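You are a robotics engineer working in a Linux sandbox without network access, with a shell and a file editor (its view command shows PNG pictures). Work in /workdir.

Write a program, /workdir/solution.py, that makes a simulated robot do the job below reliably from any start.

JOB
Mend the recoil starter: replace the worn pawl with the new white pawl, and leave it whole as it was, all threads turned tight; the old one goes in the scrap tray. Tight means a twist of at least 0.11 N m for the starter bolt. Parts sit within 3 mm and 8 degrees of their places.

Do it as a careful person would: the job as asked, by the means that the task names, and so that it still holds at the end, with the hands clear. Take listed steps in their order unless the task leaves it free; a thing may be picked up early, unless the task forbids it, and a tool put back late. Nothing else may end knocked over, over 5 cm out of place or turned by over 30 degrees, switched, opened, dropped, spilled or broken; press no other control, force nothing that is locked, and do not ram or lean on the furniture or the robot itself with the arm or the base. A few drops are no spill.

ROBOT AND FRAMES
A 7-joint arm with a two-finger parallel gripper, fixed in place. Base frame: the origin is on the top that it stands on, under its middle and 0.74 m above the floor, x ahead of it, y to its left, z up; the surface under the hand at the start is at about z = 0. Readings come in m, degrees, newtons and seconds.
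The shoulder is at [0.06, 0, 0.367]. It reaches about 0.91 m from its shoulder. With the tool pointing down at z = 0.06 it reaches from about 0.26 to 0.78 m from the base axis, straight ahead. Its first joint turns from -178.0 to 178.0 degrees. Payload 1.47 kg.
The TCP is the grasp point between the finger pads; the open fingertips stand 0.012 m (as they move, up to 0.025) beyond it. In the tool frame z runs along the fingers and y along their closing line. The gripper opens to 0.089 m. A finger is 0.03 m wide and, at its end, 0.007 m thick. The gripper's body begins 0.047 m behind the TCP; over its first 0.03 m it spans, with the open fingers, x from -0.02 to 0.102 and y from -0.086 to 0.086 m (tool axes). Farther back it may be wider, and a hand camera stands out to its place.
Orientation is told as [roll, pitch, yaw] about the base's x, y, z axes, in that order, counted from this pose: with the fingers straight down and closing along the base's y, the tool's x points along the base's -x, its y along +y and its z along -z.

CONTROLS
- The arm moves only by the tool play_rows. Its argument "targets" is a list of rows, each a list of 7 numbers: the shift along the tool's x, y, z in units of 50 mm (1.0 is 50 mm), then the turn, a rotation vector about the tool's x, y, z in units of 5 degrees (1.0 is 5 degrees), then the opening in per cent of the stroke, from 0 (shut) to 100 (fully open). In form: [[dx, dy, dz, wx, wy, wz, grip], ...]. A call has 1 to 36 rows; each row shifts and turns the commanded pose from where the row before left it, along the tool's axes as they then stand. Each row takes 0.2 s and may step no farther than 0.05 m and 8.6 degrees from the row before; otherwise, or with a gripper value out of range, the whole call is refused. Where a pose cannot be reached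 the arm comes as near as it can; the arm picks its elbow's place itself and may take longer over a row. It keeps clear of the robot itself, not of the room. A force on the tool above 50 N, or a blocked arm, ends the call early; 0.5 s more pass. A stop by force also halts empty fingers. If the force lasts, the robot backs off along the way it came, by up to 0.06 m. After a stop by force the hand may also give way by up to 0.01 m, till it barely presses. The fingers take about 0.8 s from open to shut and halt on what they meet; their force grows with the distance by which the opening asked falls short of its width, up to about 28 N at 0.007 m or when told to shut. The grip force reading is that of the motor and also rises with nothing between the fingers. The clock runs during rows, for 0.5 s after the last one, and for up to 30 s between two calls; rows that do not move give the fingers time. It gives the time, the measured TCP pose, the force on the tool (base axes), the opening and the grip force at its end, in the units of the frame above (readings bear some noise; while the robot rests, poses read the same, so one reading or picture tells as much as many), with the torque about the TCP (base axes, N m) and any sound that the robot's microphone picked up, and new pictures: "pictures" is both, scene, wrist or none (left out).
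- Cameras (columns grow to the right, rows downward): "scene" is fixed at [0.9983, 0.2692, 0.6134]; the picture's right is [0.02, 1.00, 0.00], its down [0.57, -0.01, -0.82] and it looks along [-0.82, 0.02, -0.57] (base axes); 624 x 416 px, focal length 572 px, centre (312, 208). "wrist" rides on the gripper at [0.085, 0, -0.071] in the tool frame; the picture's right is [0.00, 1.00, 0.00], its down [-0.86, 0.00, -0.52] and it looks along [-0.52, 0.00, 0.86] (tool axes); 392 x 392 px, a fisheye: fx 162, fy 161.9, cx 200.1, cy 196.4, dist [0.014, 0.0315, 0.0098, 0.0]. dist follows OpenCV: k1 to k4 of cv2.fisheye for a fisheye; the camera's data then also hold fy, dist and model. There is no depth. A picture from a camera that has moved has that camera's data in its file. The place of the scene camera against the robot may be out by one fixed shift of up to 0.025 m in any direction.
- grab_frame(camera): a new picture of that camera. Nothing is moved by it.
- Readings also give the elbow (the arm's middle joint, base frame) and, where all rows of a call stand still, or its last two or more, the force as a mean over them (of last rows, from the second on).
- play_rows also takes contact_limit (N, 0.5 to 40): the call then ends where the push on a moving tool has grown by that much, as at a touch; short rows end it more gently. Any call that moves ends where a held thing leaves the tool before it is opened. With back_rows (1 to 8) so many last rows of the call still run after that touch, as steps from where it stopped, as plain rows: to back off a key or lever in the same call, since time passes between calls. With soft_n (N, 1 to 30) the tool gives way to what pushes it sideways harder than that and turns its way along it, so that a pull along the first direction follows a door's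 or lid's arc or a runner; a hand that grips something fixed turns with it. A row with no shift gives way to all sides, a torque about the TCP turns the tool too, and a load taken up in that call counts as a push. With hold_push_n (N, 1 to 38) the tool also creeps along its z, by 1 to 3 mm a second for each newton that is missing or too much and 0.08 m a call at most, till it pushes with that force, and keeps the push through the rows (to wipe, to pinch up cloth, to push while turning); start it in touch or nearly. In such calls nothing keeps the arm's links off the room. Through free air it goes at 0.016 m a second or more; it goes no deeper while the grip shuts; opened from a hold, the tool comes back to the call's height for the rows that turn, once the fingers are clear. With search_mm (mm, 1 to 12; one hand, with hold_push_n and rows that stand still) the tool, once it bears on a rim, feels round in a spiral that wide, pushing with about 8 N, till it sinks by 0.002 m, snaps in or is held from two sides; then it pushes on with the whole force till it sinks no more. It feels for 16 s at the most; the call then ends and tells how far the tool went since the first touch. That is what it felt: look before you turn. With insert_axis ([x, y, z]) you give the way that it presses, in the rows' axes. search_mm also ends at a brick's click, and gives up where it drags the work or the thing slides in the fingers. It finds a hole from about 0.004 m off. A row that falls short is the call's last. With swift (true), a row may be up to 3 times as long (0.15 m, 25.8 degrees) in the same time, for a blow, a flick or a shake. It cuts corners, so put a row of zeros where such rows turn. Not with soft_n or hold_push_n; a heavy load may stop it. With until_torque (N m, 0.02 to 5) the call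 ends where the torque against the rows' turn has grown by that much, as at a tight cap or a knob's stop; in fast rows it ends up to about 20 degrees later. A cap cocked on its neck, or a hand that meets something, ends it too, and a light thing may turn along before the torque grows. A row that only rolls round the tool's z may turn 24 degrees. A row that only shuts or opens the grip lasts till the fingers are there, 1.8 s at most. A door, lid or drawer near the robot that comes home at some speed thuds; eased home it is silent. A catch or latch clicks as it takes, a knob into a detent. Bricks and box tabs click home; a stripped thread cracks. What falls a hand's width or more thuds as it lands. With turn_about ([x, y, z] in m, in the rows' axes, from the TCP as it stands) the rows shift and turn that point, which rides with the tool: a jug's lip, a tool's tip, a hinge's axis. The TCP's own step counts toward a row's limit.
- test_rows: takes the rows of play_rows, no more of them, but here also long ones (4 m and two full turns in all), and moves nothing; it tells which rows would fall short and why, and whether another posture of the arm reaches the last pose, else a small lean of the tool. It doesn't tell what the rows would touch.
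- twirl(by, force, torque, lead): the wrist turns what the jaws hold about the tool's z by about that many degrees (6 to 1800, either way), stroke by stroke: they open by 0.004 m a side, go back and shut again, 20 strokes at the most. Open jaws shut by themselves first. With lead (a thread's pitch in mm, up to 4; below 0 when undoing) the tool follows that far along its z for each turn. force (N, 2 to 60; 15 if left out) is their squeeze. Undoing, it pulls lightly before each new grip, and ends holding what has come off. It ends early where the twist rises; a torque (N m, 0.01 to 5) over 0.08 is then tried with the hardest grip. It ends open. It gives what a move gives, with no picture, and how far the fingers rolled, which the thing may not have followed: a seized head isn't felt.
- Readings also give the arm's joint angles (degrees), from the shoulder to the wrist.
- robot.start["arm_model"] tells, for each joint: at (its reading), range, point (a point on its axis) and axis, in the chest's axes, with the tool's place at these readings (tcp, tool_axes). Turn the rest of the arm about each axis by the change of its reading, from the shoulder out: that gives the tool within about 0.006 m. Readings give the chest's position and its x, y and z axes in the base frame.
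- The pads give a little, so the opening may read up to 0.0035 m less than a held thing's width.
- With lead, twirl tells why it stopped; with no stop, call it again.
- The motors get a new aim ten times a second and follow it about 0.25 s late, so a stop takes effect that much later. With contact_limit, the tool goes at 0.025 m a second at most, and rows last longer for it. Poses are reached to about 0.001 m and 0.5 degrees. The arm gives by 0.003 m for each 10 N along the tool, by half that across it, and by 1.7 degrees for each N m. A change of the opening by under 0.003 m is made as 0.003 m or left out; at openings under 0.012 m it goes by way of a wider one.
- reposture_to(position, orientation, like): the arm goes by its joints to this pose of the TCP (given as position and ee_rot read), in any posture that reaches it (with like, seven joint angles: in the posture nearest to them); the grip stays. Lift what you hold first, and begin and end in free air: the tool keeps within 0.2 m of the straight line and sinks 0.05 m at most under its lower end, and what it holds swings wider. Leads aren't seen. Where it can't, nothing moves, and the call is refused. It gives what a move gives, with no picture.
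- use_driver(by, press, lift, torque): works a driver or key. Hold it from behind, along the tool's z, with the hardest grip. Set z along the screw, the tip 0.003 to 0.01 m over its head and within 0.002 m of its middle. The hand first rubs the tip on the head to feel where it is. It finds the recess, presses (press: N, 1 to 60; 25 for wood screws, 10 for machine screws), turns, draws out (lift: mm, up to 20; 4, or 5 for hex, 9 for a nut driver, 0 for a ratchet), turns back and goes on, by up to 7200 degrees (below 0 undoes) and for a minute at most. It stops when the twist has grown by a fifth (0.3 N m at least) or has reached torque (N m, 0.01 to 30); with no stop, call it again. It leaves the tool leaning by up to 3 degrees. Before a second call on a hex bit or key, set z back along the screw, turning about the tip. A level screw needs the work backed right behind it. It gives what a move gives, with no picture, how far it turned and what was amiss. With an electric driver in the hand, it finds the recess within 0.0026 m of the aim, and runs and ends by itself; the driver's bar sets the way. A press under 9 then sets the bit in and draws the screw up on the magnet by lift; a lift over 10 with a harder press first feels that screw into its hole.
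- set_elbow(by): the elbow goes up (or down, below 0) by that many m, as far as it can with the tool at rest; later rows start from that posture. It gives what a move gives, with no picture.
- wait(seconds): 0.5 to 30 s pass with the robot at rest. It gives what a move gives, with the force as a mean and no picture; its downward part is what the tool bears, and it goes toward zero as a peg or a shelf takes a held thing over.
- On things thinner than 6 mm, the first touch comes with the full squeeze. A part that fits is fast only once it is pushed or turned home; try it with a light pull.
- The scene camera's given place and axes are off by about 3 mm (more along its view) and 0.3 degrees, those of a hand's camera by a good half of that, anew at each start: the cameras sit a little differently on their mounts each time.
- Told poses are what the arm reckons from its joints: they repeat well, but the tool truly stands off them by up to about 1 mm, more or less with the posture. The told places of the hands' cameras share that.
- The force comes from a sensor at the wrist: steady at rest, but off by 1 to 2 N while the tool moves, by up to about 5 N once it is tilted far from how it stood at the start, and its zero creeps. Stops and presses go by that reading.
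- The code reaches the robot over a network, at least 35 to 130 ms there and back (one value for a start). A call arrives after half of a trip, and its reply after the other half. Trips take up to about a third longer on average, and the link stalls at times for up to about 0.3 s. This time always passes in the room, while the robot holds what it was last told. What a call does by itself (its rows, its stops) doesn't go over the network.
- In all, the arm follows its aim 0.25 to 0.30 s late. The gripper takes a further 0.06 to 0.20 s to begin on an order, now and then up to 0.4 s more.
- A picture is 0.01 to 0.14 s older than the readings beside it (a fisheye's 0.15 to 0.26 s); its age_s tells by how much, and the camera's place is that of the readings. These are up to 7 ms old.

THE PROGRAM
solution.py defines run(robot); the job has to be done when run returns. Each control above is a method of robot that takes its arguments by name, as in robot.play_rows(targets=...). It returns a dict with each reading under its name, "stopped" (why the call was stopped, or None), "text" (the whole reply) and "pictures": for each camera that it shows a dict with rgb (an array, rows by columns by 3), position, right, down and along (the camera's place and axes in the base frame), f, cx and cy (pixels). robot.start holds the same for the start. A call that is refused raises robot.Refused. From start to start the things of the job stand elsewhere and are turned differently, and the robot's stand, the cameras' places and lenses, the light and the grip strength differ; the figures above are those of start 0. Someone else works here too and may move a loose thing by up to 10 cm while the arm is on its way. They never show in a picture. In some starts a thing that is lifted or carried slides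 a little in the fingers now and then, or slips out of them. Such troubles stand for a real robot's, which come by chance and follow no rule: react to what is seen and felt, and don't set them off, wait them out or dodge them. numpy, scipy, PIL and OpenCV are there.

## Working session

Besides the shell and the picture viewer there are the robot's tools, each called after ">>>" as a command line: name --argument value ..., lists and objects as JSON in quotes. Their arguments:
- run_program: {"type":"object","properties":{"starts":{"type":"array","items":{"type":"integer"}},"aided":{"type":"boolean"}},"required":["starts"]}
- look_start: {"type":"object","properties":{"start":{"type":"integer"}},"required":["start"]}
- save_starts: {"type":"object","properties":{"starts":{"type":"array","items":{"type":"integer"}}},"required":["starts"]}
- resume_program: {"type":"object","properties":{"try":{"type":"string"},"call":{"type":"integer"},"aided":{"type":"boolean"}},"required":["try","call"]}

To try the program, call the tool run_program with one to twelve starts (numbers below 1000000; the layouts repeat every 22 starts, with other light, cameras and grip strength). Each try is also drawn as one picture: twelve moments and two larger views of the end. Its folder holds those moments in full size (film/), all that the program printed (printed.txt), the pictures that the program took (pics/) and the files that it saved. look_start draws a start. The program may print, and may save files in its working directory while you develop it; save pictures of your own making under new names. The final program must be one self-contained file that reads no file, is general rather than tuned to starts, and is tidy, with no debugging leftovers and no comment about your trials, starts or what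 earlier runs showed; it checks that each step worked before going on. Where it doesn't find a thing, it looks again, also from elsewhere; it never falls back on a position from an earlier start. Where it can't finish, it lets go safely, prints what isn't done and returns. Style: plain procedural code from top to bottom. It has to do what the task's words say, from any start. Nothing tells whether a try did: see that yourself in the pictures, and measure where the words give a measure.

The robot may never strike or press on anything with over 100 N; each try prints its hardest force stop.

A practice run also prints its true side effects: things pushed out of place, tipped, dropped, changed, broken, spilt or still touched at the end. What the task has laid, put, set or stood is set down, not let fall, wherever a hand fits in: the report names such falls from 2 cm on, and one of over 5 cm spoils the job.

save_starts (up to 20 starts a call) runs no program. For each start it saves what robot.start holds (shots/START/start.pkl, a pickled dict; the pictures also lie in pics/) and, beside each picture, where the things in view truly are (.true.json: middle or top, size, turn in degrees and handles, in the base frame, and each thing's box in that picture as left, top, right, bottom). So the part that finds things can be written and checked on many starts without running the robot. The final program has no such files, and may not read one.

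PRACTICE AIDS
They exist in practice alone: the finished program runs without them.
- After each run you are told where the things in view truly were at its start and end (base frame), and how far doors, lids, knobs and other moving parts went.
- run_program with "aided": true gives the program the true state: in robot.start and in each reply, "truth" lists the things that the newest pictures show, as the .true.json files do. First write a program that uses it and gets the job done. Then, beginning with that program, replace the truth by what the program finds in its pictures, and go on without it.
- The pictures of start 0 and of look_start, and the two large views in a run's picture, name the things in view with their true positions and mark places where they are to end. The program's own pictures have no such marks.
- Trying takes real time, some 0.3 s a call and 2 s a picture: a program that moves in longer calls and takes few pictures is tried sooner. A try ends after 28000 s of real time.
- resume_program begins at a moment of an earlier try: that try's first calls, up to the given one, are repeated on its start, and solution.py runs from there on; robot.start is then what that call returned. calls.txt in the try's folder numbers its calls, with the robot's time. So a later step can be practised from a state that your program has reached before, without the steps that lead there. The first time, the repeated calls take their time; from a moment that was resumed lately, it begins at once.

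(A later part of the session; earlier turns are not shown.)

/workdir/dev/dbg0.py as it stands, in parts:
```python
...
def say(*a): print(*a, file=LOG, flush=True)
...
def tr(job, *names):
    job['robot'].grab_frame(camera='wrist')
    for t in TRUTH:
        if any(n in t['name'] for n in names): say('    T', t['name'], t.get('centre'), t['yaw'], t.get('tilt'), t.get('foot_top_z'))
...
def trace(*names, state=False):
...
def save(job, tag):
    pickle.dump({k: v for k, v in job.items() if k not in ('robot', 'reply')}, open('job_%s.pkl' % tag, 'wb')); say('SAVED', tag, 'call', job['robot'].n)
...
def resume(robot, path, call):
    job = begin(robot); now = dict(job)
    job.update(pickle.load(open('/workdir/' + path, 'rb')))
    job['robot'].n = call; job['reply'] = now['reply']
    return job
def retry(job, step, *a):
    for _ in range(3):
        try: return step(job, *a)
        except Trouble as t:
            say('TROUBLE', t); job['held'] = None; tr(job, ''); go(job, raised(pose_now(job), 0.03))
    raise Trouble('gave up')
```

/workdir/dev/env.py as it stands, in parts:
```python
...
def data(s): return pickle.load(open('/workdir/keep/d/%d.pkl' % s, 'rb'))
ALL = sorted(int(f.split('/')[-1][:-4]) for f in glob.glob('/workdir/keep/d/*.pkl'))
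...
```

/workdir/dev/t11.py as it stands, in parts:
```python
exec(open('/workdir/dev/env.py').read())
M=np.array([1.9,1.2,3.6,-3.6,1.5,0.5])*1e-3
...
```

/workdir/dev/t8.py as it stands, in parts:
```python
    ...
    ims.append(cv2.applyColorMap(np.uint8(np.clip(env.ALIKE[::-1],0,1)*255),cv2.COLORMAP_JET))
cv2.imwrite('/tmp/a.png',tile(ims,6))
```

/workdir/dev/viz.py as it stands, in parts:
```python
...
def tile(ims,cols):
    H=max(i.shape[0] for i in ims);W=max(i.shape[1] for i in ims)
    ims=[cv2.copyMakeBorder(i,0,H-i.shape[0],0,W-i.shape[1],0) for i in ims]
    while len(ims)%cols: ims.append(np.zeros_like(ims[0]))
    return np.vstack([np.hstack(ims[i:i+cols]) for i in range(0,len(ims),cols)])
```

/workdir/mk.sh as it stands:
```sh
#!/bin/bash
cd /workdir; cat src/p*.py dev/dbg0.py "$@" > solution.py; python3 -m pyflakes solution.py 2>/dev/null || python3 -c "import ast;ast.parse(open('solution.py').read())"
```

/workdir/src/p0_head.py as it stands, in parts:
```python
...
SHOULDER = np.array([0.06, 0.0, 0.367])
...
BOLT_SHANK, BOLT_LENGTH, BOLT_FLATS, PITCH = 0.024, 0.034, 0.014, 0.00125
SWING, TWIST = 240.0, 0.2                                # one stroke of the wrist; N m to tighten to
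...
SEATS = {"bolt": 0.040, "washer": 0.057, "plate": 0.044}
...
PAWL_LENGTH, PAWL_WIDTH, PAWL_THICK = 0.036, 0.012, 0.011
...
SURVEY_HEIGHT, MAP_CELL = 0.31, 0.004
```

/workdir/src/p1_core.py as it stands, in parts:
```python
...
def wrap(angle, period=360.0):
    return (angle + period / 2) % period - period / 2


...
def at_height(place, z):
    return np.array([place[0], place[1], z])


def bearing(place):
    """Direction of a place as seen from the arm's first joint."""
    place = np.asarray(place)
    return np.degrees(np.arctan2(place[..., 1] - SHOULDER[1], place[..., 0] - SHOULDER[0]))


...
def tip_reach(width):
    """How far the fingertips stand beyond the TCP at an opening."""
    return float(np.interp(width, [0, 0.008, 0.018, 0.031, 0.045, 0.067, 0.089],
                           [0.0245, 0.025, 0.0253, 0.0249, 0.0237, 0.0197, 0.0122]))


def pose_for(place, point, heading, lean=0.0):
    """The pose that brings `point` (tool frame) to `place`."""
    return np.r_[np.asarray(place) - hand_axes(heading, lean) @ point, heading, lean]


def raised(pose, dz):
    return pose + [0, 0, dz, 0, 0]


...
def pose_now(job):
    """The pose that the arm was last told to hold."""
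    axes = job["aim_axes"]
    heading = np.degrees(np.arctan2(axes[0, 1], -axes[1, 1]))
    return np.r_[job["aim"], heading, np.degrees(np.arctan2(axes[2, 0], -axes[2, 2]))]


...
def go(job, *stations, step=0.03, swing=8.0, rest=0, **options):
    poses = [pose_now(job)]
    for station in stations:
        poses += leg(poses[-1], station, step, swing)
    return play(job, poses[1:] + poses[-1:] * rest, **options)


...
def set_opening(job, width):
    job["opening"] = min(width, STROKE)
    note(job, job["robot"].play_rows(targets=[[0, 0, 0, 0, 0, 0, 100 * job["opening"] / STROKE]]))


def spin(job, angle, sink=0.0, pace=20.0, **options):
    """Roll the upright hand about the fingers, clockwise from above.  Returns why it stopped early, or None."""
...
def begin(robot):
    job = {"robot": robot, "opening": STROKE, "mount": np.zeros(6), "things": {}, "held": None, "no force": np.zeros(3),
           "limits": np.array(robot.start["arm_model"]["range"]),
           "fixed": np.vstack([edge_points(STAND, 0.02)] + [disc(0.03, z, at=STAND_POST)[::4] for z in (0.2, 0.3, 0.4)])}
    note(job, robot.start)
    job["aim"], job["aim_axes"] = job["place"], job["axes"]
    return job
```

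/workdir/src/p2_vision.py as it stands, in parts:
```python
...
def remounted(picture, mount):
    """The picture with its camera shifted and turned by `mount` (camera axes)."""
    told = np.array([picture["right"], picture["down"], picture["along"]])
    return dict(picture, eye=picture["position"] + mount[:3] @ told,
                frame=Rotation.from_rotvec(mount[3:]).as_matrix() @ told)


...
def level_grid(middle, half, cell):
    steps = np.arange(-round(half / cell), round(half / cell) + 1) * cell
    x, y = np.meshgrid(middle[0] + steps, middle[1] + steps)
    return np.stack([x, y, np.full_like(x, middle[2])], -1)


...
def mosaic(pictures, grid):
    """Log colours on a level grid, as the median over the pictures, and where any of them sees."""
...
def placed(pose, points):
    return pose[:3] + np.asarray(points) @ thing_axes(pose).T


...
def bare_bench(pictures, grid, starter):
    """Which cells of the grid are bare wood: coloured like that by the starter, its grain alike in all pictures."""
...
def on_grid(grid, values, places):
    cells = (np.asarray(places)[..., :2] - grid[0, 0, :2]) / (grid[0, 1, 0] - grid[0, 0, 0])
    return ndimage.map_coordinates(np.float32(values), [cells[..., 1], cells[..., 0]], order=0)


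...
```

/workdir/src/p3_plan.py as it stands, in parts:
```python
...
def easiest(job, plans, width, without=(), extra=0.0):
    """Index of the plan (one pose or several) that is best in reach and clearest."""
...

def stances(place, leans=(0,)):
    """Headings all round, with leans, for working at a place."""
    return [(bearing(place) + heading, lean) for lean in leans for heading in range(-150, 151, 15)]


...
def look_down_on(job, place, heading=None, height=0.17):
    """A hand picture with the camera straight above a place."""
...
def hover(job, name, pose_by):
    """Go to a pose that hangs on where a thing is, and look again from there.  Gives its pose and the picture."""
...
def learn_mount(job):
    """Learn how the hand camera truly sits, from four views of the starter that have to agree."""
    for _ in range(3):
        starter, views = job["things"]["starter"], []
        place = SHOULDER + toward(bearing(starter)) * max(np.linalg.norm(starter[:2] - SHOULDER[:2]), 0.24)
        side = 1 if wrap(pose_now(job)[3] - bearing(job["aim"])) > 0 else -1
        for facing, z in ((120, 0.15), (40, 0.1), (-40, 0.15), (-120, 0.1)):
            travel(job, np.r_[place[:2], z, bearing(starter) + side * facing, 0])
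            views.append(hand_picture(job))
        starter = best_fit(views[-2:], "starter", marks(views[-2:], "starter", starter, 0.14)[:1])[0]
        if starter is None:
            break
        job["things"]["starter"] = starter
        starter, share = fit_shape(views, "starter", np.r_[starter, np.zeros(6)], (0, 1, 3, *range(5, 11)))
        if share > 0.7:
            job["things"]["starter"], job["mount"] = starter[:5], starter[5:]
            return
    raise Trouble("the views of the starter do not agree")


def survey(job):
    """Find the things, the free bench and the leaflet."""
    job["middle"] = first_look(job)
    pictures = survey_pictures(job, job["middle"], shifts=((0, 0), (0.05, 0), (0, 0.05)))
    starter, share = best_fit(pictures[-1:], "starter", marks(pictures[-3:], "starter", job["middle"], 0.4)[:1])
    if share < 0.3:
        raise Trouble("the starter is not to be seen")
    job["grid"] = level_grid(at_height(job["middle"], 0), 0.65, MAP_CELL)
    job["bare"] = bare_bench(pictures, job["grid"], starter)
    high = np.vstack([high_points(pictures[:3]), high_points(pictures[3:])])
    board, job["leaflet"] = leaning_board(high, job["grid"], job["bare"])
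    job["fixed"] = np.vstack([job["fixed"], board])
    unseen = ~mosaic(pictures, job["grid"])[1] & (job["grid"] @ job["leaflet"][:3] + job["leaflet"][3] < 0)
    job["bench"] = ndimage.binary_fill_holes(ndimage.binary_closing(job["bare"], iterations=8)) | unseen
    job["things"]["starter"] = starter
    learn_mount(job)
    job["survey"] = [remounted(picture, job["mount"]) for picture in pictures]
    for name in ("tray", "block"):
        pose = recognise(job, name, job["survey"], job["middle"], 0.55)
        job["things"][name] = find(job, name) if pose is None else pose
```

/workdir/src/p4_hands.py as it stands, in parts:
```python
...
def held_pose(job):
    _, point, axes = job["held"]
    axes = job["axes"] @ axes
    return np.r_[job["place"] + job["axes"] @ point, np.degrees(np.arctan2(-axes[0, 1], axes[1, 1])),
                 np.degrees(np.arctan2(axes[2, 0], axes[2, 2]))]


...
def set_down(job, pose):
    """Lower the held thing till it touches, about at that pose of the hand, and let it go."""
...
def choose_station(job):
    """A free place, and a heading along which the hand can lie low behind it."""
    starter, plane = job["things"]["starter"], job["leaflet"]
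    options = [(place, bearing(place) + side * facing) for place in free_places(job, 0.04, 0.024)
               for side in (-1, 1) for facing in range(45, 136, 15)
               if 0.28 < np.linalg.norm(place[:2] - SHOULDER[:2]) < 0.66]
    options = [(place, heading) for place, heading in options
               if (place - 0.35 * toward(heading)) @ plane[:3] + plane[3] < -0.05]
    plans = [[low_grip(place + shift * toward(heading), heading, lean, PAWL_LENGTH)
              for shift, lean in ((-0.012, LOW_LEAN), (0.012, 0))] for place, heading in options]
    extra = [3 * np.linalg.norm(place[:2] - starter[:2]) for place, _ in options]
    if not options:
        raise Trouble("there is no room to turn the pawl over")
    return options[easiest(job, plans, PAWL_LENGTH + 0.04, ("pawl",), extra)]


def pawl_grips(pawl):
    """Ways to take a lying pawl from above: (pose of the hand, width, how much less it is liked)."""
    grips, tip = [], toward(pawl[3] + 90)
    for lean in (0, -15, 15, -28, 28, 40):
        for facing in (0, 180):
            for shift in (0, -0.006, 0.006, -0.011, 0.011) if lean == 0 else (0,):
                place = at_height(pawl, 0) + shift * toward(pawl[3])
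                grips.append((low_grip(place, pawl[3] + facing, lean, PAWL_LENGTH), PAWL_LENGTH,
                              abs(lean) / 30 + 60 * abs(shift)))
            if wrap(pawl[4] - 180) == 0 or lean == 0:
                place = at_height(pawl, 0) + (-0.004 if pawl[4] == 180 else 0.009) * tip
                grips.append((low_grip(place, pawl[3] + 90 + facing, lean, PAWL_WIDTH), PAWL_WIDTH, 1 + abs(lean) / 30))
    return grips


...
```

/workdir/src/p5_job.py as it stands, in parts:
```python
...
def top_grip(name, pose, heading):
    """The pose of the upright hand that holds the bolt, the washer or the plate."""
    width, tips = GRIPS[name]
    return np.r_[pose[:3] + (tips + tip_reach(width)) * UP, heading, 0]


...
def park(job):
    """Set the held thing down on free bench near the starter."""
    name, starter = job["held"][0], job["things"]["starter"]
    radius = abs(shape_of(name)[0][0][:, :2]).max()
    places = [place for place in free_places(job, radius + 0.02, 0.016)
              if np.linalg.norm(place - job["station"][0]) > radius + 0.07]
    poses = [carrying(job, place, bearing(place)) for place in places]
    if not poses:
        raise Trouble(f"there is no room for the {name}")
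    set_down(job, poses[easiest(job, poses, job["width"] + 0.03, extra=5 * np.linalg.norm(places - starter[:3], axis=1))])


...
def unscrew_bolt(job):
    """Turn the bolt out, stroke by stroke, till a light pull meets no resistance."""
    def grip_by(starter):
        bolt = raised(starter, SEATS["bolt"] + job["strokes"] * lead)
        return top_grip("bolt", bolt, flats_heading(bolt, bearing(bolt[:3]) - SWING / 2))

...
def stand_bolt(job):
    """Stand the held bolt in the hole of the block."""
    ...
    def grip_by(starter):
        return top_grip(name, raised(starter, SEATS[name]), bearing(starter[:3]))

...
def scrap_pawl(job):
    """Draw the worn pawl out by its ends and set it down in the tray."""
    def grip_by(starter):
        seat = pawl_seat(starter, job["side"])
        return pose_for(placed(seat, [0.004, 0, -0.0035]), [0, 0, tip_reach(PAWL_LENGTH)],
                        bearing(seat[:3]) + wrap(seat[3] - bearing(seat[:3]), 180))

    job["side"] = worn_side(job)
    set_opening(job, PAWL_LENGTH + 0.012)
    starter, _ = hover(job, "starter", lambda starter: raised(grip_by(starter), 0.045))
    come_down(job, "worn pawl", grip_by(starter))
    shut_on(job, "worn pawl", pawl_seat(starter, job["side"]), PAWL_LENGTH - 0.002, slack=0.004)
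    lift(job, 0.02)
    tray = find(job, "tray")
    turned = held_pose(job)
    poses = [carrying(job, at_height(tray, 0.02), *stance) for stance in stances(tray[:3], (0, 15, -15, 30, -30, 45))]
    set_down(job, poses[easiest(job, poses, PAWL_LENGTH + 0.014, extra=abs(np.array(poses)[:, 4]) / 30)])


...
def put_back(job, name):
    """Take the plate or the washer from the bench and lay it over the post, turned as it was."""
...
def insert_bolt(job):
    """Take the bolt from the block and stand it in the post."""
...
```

```bash
cd /workdir && sed -n '/TROUBLE/,$p' runs/017_start0/log.txt | grep -v '^    T.*\(scrap\|leaflet\|block\)' | sed 's/ q \[[^]]*\]//' | cut -c1-170
```

```text
TROUBLE the plate slipped from the fingers
    T recoil starter [0.244, 0.237, 0.031] 47.0 0 [0.0, 0.061]
    T white pawl [0.412, 0.305, 0.006] -126.0 90 [0.0, 0.012]
    T guide plate [0.238, 0.231, 0.051] 52.0 0 [0.044, 0.057]
    T brake washer [0.338, 0.365, 0.003] 47.0 0 [0.0, 0.005]
    T starter bolt [0.499, 0.372, 0.022] 130.0 0 [0.005, 0.039]
    T worn pawl [0.249, 0.261, 0.032] 47.0 0 [0.022, 0.043]
    #131 play 248.9 [0.2377, 0.2318, 0.1277] [52.5  0. ] err [-0.1  0.2  0.7] F [0.1, -0.1, 0.5] M 0.01 w 0.0 
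    #132 set_opening 250.1 [0.2375, 0.2316, 0.1276] [52.5  0. ] err [-0.3 -0.   0.6] F [0.2, 0.1, -0.1] M 0.0 w 0.038 
#132 hover starter .
    #133 play 251.5 [0.2381, 0.2319, 0.1095] [52.5  0. ] err [0.2 0.3 0.6] F [0.2, 0.1, 0.2] M 0.02 w 0.038 
   = hover ([  0.2379   0.2316   0.     406.6216   0.    ], .)
#134 come_down plate [ 0.2379  0.2316  0.0739 52.462   0.    ]
    #135 play 252.8 [0.2378, 0.2322, 0.0858] [52.5 -0. ] err [-0.1  0.5 -0.1] F [0.2, 0.1, 0.1] M 0.01 w 0.038 
    #136 play[4] 254.2 [0.2374, 0.2313, 0.0738] [52.5 -0. ] err [-0.5 -0.2 -0.1] F [0.1, 0.3, 0.1] M 0.02 w 0.038 
#136 shut_on plate [  0.2379   0.2316   0.044  406.6216   0.    ] 0.0240
    #137 set_opening 255.4 [0.2374, 0.2314, 0.0738] [52.5 -0. ] err [-0.5 -0.1 -0.1] F [0.1, 0.4, 0.4] M 0.02 w 0.0239 
    #138 play 256.8 [0.237, 0.2311, 0.0972] [52.5 -0. ] err [-0.7 -0.4  0.2] F [0.1, 0.1, -0.7] M 0.01 w 0.0239 
#138 park
#138 set_down [ 0.5456  0.2998  0.0298 31.6864  0.    ]
    #139 play 261.7 [0.5451, 0.3002, 0.0404] [31.7 -0. ] err [-0.4  0.4  0.5] F [0.2, 0.3, -0.6] M 0.02 w 0.0239 
    #140 play[3.0] 263.8 [0.5467, 0.3008, 0.0301] [31.7 -0. ] err [1.  0.8 0.3] F [-0.1, -0.2, 0.3] M 0.01 w 0.0239 stopped in row 8: the force on the tool changed by as 
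#140 let_go
    #141 set_opening 264.8 [0.5451, 0.2997, 0.0299] [31.7 -0. ] err [-0.6 -0.3  0.1] F [0.1, 0.1, 0.2] M 0.01 w 0.0357 
    #142 play 266.1 [0.545, 0.3008, 0.0552] [31.7 -0. ] err [-0.6  0.7  0.3] F [0.2, 0.1, 0.1] M 0.0 w 0.0357 
   = let_go [ 0.5471  0.301   0.0003 25.9216  0.0101]
SAVED open call 142
    T guide plate [0.546, 0.301, 0.007] 31.0 0 [0.0, 0.013]
#143 worn_side
    #144 play 270.6 [0.2705, 0.153, 0.109] [112.4   0. ] err [ 0.1 -0.   0. ] F [0.0, 0.4, 0.0] M 0.01 w 0.0357 
   = worn_side 0
    #146 set_opening 271.8 [0.2706, 0.1531, 0.1089] [112.4   0. ] err [ 0.2  0.1 -0.1] F [-0.1, 0.3, 0.0] M 0.0 w 0.0475 
#146 hover starter .
    #147 play 275.6 [0.2513, 0.2639, 0.1036] [46.6 -0. ] err [-0.5  0.1  0.1] F [0.4, 0.2, 0.2] M 0.01 w 0.0475 
   = hover ([  0.2376   0.2317   0.     406.5604   0.    ], .)
#148 come_down worn pawl [ 0.2515  0.2639  0.0585 46.5604  0.    ]
    #149 play 277.2 [0.2517, 0.2642, 0.0711] [46.6  0. ] err [0.1 0.2 0.5] F [0.2, 0.3, 0.3] M 0.01 w 0.0475 
    #150 play[4] 278.8 [0.2514, 0.2645, 0.0585] [46.6  0. ] err [-0.1  0.5 -0. ] F [0.2, 0.3, 0.0] M 0.01 w 0.0475 
#150 shut_on worn pawl [  0.2488   0.261    0.0375 406.5604   0.    ] 0.0340
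    #151 set_opening 280.5 [0.2515, 0.2645, 0.0589] [46.6  0. ] err [-0.   0.5  0.4] F [0.1, 0.3, 1.5] M 0.0 w 0.0361 
    #152 play 281.9 [0.2509, 0.2642, 0.0783] [46.6  0. ] err [-0.5  0.2 -0.2] F [0.2, 0.4, -0.2] M 0.0 w 0.0361 
#152 find tray
    #153 play 285.8 [0.3842, 0.4452, 0.1687] [53.9 -0. ] err [-0.4  0.3 -0.3] F [0.2, 0.0, 0.0] M 0.01 w 0.035 
#154 recognise tray . [ 0.4348  0.5135  0.     35.7331  0.    ] 0.1400
   = recognise [ 0.4347  0.5131  0.     35.6487  0.    ]
   = find [ 0.4347  0.5131  0.     35.6487  0.    ]
#154 set_down [ 0.4341  0.5174  0.0414 98.8594  0.    ]
    #155 play 289.5 [0.434, 0.5174, 0.0515] [98.8  0. ] err [-0.  -0.   0.1] F [0.4, 0.4, 0.1] M 0.0 w 0.035 
    #157 play[3.0] 292.9 [0.4334, 0.5181, 0.0409] [98.8  0. ] err [-0.5  0.6  0.2] F [0.3, 0.4, 0.6] M 0.01 w 0.0346 stopped in row 8: the force on the tool changed by as
#157 let_go
    #158 set_opening 294.1 [0.4333, 0.5181, 0.0408] [98.8  0. ] err [-0.6  0.6  0.1] F [0.2, 0.3, 0.2] M 0.01 w 0.046 
    #159 play 295.2 [0.4343, 0.5177, 0.0661] [98.8  0. ] err [0.3 0.2 0.3] F [0.0, 0.6, 0.0] M 0.01 w 0.046 
   = let_go [ 0.434   0.5139  0.0195 98.7611  0.3002]
SAVED scrap call 159
    T worn pawl [0.436, 0.504, 0.01] 168.0 90 [0.004, 0.016]
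#160 find pawl 142.7779
    #161 play 299.6 [0.4853, 0.2534, 0.0993] [145.3  -0. ] err [0.2 0.5 0.3] F [0.3, 0.4, -0.1] M 0.01 w 0.046 
#162 recognise pawl . [  0.4152   0.3012   0.0057 142.7779  90.    ] 0.1400
   = recognise [  0.4157   0.3014   0.0057 143.2284  90.    ]
   = find [  0.4157   0.3014   0.0057 143.2284  90.    ]
    #163 set_opening 300.8 [0.4852, 0.2533, 0.0993] [145.3  -0. ] err [0.1 0.4 0.3] F [0.2, 0.4, -0.1] M 0.0 w 0.046 
    #164 play 304.4 [0.4301, 0.2905, 0.0584] [143.3  65. ] err [ 0.1 -0.2 -0.5] F [0.3, 0.2, -0.5] M 0.02 w 0.046 
#165 take_from_bench pawl [  0.4157   0.3014   0.0057 143.2284  90.    ] [  0.43     0.2908   0.0239 143.2284  65.    ] 0.0360
    #166 play 306.5 [0.4298, 0.291, 0.0423] [143.2  65. ] err [-0.2  0.2  0.3] F [0.6, 0.4, -0.5] M 0.05 w 0.046 
    #167 play[3] 308.8 [0.4304, 0.2911, 0.0235] [143.2  65. ] err [0.4 0.3 0.1] F [0.5, 0.3, -0.2] M 0.03 w 0.049 stopped in row 8: the force on the tool changed by as mu
    #168 play 309.6 [0.43, 0.2911, 0.0249] [143.2  65. ] err [-0.   0.2 -0.1] F [0.5, 0.2, -0.4] M 0.02 w 0.049 
#168 shut_on pawl [  0.4157   0.3014   0.0059 143.2284  90.    ] 0.0360
    #169 set_opening 311.3 [0.4301, 0.2909, 0.0259] [143.2  65. ] err [0.1 0.  0.9] F [0.7, 0.0, -0.4] M 0.02 w 0.0361 
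    #170 play 312.5 [0.4295, 0.2911, 0.0403] [143.2  65. ] err [-0.4  0.2  0.2] F [0.7, 0.5, -0.4] M 0.07 w 0.0361 
#170 hover starter .
    #171 play 314.0 [0.4301, 0.2898, 0.1109] [143.3  62.3] err [ 0.2 -0.9  0. ] F [0.6, 0.5, -0.5] M 0.06 w 0.0 stopped in row 5: the held thing left the tool; the comman
```

View /workdir/runs/017_start0/film.png

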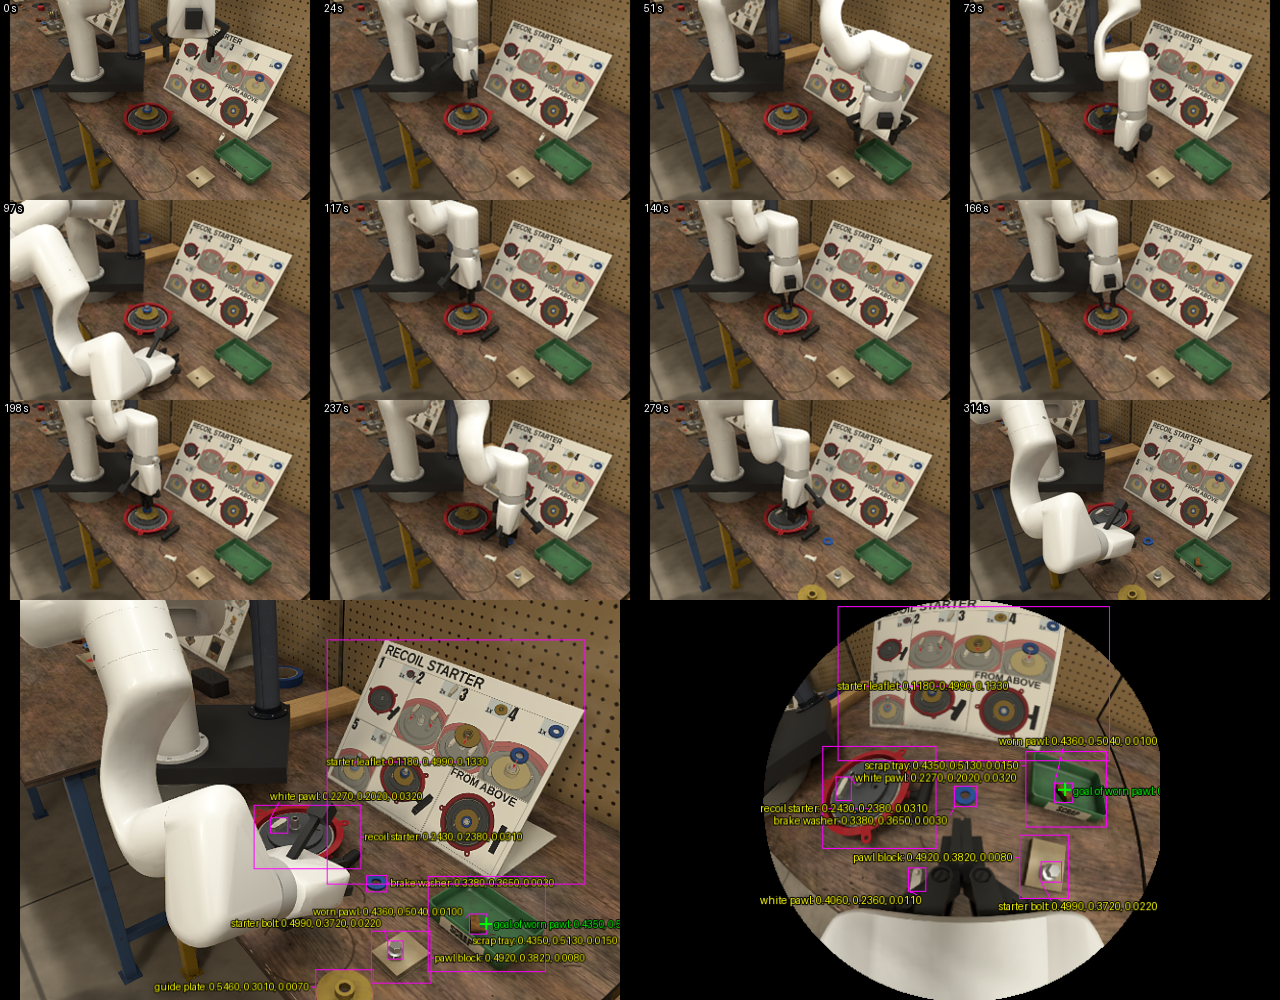

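```bash
cd /workdir
python3 - <<'E'
s=open('src/p5_job.py').read()
s=s.replace('''    """Draw the worn pawl out by its ends and set it down in the tray."""''','''    """Draw the worn pawl out by its sides, clear of the post, and set it down in the tray."""''')
s=s.replace('''        return pose_for(placed(seat, [0.004, 0, -0.0035]), [0, 0, tip_reach(PAWL_LENGTH)],
                        bearing(seat[:3]) + wrap(seat[3] - bearing(seat[:3]), 180))
''','''        return pose_for(placed(seat, [-0.0003, 0.0125, -0.004]), [0, 0, tip_reach(PAWL_WIDTH)],
                        bearing(seat[:3]) + wrap(seat[3] + 91.5 - bearing(seat[:3]), 180))
''')
s=s.replace('''    set_opening(job, PAWL_LENGTH + 0.012)
    starter, _ = hover(job, "starter", lambda starter: raised(grip_by(starter), 0.045))''','''    set_opening(job, PAWL_WIDTH + 0.009)
    starter, _ = hover(job, "starter", lambda starter: raised(grip_by(starter), 0.045))''').replace('PAWL_LENGTH - 0.002, slack=0.004)','PAWL_WIDTH)')
s=s.replace("    turned = held_pose(job)\n","").replace("easiest(job, poses, PAWL_LENGTH + 0.014,","easiest(job, poses, job[\"width\"] + 0.014,")
s+='''

def tighten_bolt(job):
    """Turn the held bolt in, stroke by stroke, following it down, and slowly for the last bit."""
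    lead, seat = PITCH * SWING / 360, job["things"]["starter"][2] + SEATS["bolt"]
    bolt = held_pose(job)
    job["held"] = None
    for _ in range(24):
        near, height = bolt[2] < seat + 0.0025, job["place"][2]
        stopped = spin(job, SWING, lead + 0.0015, pace=6 if near else 20, until_torque=TWIST if near else 0.1)
        bolt[2:4] = bolt[2] + job["place"][2] - height, pose_now(job)[3] + 30
        say("bolt", bolt, job["reply"]["text"] if stopped else ""); tr(job, "bolt", "recoil")
        set_opening(job, 0.028)
        if stopped:
            break
        bolt[:2] = job["things"]["starter"][:2]
        spin(job, -SWING, job["aim"][2] - top_grip("bolt", bolt, 0)[2], pace=24)
        set_opening(job, 0)
    go(job, raised(pose_now(job), 0.05))
'''
open('src/p5_job.py','w').write(s)
s=open('src/p4_hands.py').read()
s=s.replace('''    extra = [3 * np.linalg.norm(place[:2] - starter[:2]) for place, _ in options]
''','''    extra = [2 * np.linalg.norm(place[:2] - starter[:2]) + edge_risk(job, place) for place, _ in options]
''')
s=s.replace('abs(lean) / 30 + 60 * abs(shift)))','2 + abs(lean) / 30 + 60 * abs(shift)))').replace('PAWL_WIDTH, 1 + abs(lean) / 30))','PAWL_WIDTH, abs(lean) / 30))')
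open('src/p4_hands.py','w').write(s)
s=open('src/p3_plan.py').read()
s=s.replace('''def stances(''','''def edge_risk(job, places):
    """How much less a place is liked because a part dropped there might go over the edge of the bench."""
    return 50 * np.maximum(0.13 - on_grid(job["grid"], job["inland"], places), 0)


def stances(''')
s=s.replace('''    job["things"]["starter"] = starter
    learn_mount(job)''','''    job["inland"] = ndimage.distance_transform_edt(job["bench"]) * MAP_CELL
    job["things"]["starter"] = starter
    learn_mount(job)''')
open('src/p3_plan.py','w').write(s)
s=open('src/p2_vision.py').read()
s=s.replace('''    cells = (np.asarray(places)[..., :2] - grid''','''    cells = (np.atleast_2d(places)[..., :2] - grid''')
open('src/p2_vision.py','w').write(s)
E
cat > dev/t12.py <<'E'
exec(open('/workdir/dev/env.py').read())
ims=[]
for s in ALL:
    d=data(s); pictures=d['survey']; starter=d['starter']
    mid=np.mean([p['position'] for p in pictures],0)
    grid=level_grid(at_height(mid,0),.65,MAP_CELL)
    bare=bare_bench(pictures,grid,starter)
    col,seen=mosaic(pictures,grid); im=np.uint8(np.clip((np.exp(col)-8)*1.3,0,255))[:,:,::-1].copy()
    hull=np.zeros(bare.shape,np.uint8); cv2.fillConvexPoly(hull,cv2.convexHull(np.argwhere(bare)[:,::-1].astype(np.int32)),1)
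    for m,c in ((bare,(0,255,0)),(hull,(0,255,255)),(ndimage.distance_transform_edt(hull)*MAP_CELL>.12,(255,0,255))):
        cv2.drawContours(im,cv2.findContours(np.uint8(m),cv2.RETR_LIST,cv2.CHAIN_APPROX_NONE)[0],-1,c,1)
    o=tuple(np.round((SHOULDER[:2]-grid[0,0,:2])/MAP_CELL).astype(int).tolist())
    for r in (.28,.66): cv2.circle(im,o,round(r/MAP_CELL),(255,255,0),1)
    im=im[::-1].copy(); cv2.putText(im,str(s),(5,20),0,.7,(255,255,255),2); ims.append(im)
cv2.imwrite('/tmp/a.png',tile(ims,4))
E
python3 dev/t12.py
```

```text
(no output)
```

View /tmp/a.png

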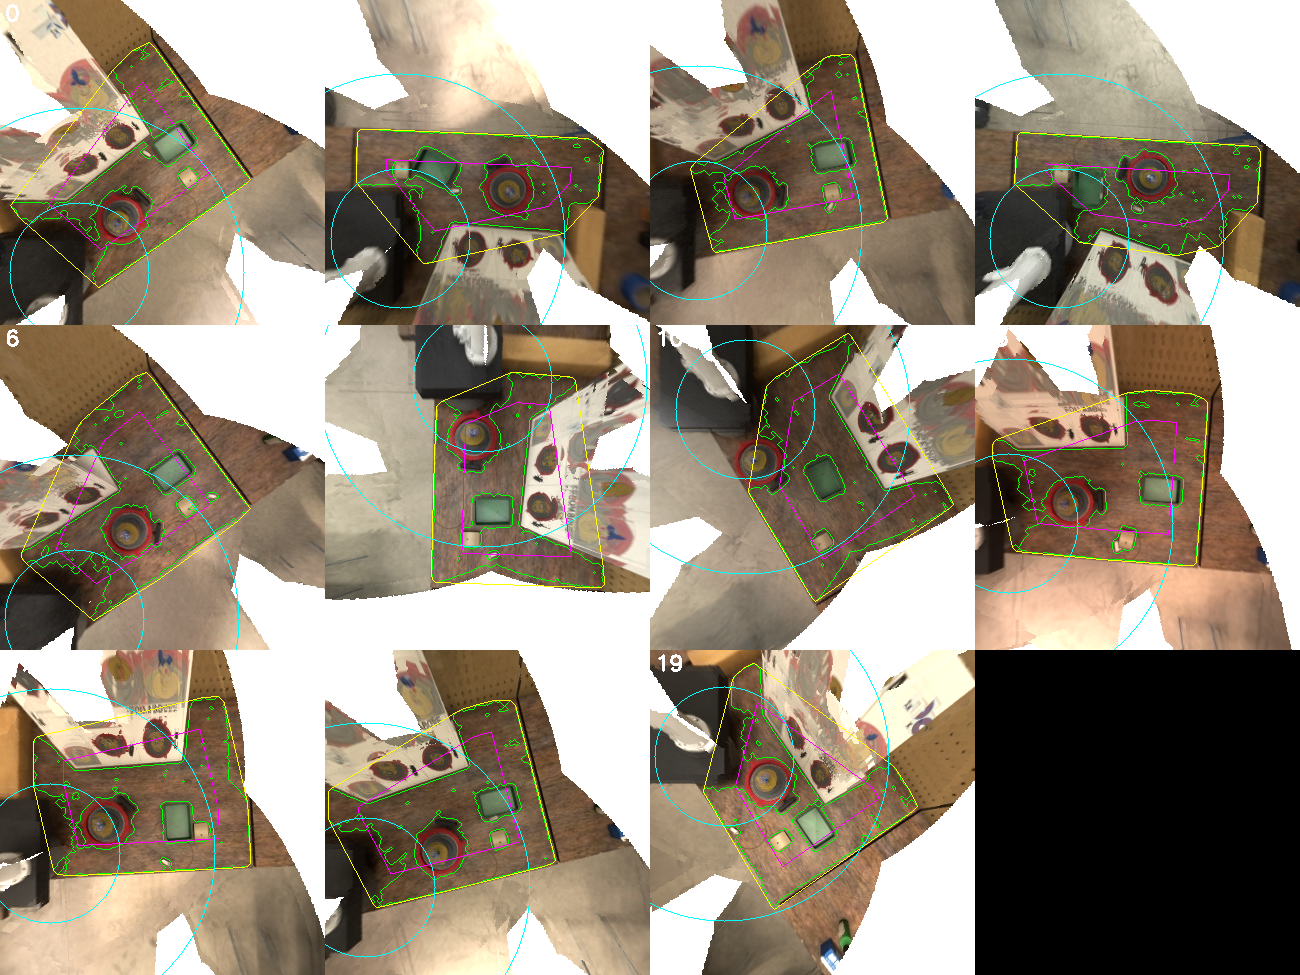

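```bash
cd /workdir && python3 - <<'E'
s=open('src/p3_plan.py').read()
s=s.replace('''    job["bench"] = ndimage.binary_fill_holes(ndimage.binary_closing(job["bare"], iterations=8)) | unseen
    job["inland"] = ndimage.distance_transform_edt(job["bench"]) * MAP_CELL
''','''    top = cv2.fillConvexPoly(np.uint8(job["bare"]), cv2.convexHull(np.int32(np.argwhere(job["bare"].T))), 1)
    job["bench"], job["inland"] = top | unseen, ndimage.distance_transform_edt(top) * MAP_CELL
''')
open('src/p3_plan.py','w').write(s)
s=open('src/p4_hands.py').read()
s=s.replace('+ edge_risk(job, place) for place','+ edge_risk(job, place)[0] for place')
open('src/p4_hands.py','w').write(s)
s=open('src/p5_job.py').read()
s=s.replace('''    set_down(job, poses[easiest(job, poses, job["width"] + 0.03, extra=5 * np.linalg.norm(places - starter[:3], axis=1))])''','''    extra = 5 * np.linalg.norm(places - starter[:3], axis=1) + 0.3 * edge_risk(job, places)
    set_down(job, poses[easiest(job, poses, job["width"] + 0.03, extra=extra)])''')
open('src/p5_job.py','w').write(s)
E
cat > dev/e13.py <<'E'
trace('hover','worn_side','come_down','park')
def run(robot):
    job = begin(robot); job['strokes'] = 0
    try:
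        survey(job); say(job['things'], job['mount']); save(job, 'survey')
        job['station'] = choose_station(job)
        retry(job, ready_pawl); save(job, 'ready')
        unscrew_bolt(job); tr(job, 'bolt', 'recoil'); stand_bolt(job); save(job, 'bolt'); tr(job, 'bolt', 'block')
        retry(job, take_off, 'washer'); tr(job, 'washer'); retry(job, take_off, 'plate'); save(job, 'open'); tr(job, 'plate')
        retry(job, scrap_pawl); save(job, 'scrap'); tr(job, 'worn')
        retry(job, fit_pawl); save(job, 'fit'); tr(job, 'white', 'recoil')
        look_down_on(job, job['things']['starter'], height=0.18)
        put_back(job, 'plate'); tr(job, 'plate', 'white'); put_back(job, 'washer'); save(job, 'closed'); tr(job, 'washer')
        insert_bolt(job); save(job, 'inserted'); tr(job, 'bolt')
        tighten_bolt(job)
    except Exception as e:
        say(traceback.format_exc()); print(repr(e)); tr(job, '')
E
./mk.sh dev/e13.py
```

```text
(no output)
```

>>> run_program --starts '[2,4]' --aided true

```text
start 2: the program ran to its end; ended at 294 s after 164 calls; force stops 0; side effects: none; picture: runs/018_start2/film.png
truly, at the start (base frame, m): recoil starter middle [0.305, 0.154, 0.031], turned -7.0 degrees; white pawl middle [0.589, 0.101, 0.011], turned 150.0 degrees; guide plate middle [0.297, 0.156, 0.051], turned -7.0 degrees; brake washer middle [0.297, 0.156, 0.059], turned -7.0 degrees; starter bolt middle [0.297, 0.156, 0.057], turned -7.0 degrees; scrap top [0.598, 0.297, 0.004], turned 11.0 degrees; starter leaflet middle [0.281, 0.461, 0.133], turned 27.0 degrees; scrap tray middle [0.598, 0.297, 0.015], turned 11.0 degrees; pawl block middle [0.596, 0.154, 0.008], turned 11.0 degrees
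truly, at the end (base frame, m): recoil starter middle [0.305, 0.155, 0.031], turned -7.0 degrees; white pawl middle [0.267, 0.148, 0.032], turned 173.0 degrees; white pawl middle [0.49, 0.12, 0.006], turned -151.0 degrees; guide plate middle [0.373, 0.304, 0.007], turned -2.0 degrees; brake washer middle [0.422, 0.24, 0.003], turned -7.0 degrees; starter bolt middle [0.597, 0.142, 0.022], turned 105.0 degrees; worn pawl middle [0.328, 0.164, 0.032], turned -7.0 degrees; scrap top [0.598, 0.297, 0.004], turned 11.0 degrees; pawl block middle [0.595, 0.154, 0.008], turned 11.0 degrees; starter leaflet middle [0.281, 0.461, 0.133], turned 27.0 degrees; scrap tray middle [0.598, 0.297, 0.015], turned 11.0 degrees
Trouble('gave up')

start 4: the program ran to its end; ended at 432 s after 249 calls; force stops 0; side effects: st bolt is still touched; picture: runs/018_start4/film.png
truly, at the start (base frame, m): recoil starter middle [0.284, 0.329, 0.031], turned 41.0 degrees; white pawl middle [0.428, 0.234, 0.011], turned 147.0 degrees; guide plate middle [0.278, 0.324, 0.051], turned 41.0 degrees; brake washer middle [0.278, 0.324, 0.059], turned 41.0 degrees; starter bolt middle [0.278, 0.324, 0.057], turned 41.0 degrees; scrap top [0.456, 0.523, 0.004], turned 34.0 degrees; starter leaflet middle [0.007, 0.518, 0.133], turned 36.0 degrees; length of timber middle [-0.238, 0.245, 0.019], turned 121.0 degrees
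truly, at the end (base frame, m): recoil starter middle [0.286, 0.329, 0.031], turned 35.0 degrees; white pawl middle [0.262, 0.298, 0.032], turned -145.0 degrees; guide plate middle [0.279, 0.325, 0.051], turned 36.0 degrees; brake washer middle [0.279, 0.324, 0.06], turned 35.0 degrees; starter bolt middle [0.279, 0.324, 0.06], turned 146.0 degrees; worn pawl middle [0.457, 0.525, 0.011], turned -36.0 degrees; scrap top [0.456, 0.523, 0.004], turned 34.0 degrees; pawl block middle [0.51, 0.391, 0.008], turned 35.0 degrees; scrap tray middle [0.456, 0.523, 0.015], turned 34.0 degrees; starter leaflet middle [0.007, 0.518, 0.133], turned 36.0 degrees
Refused('the rows must be a list of 1 to 36 entries')
```

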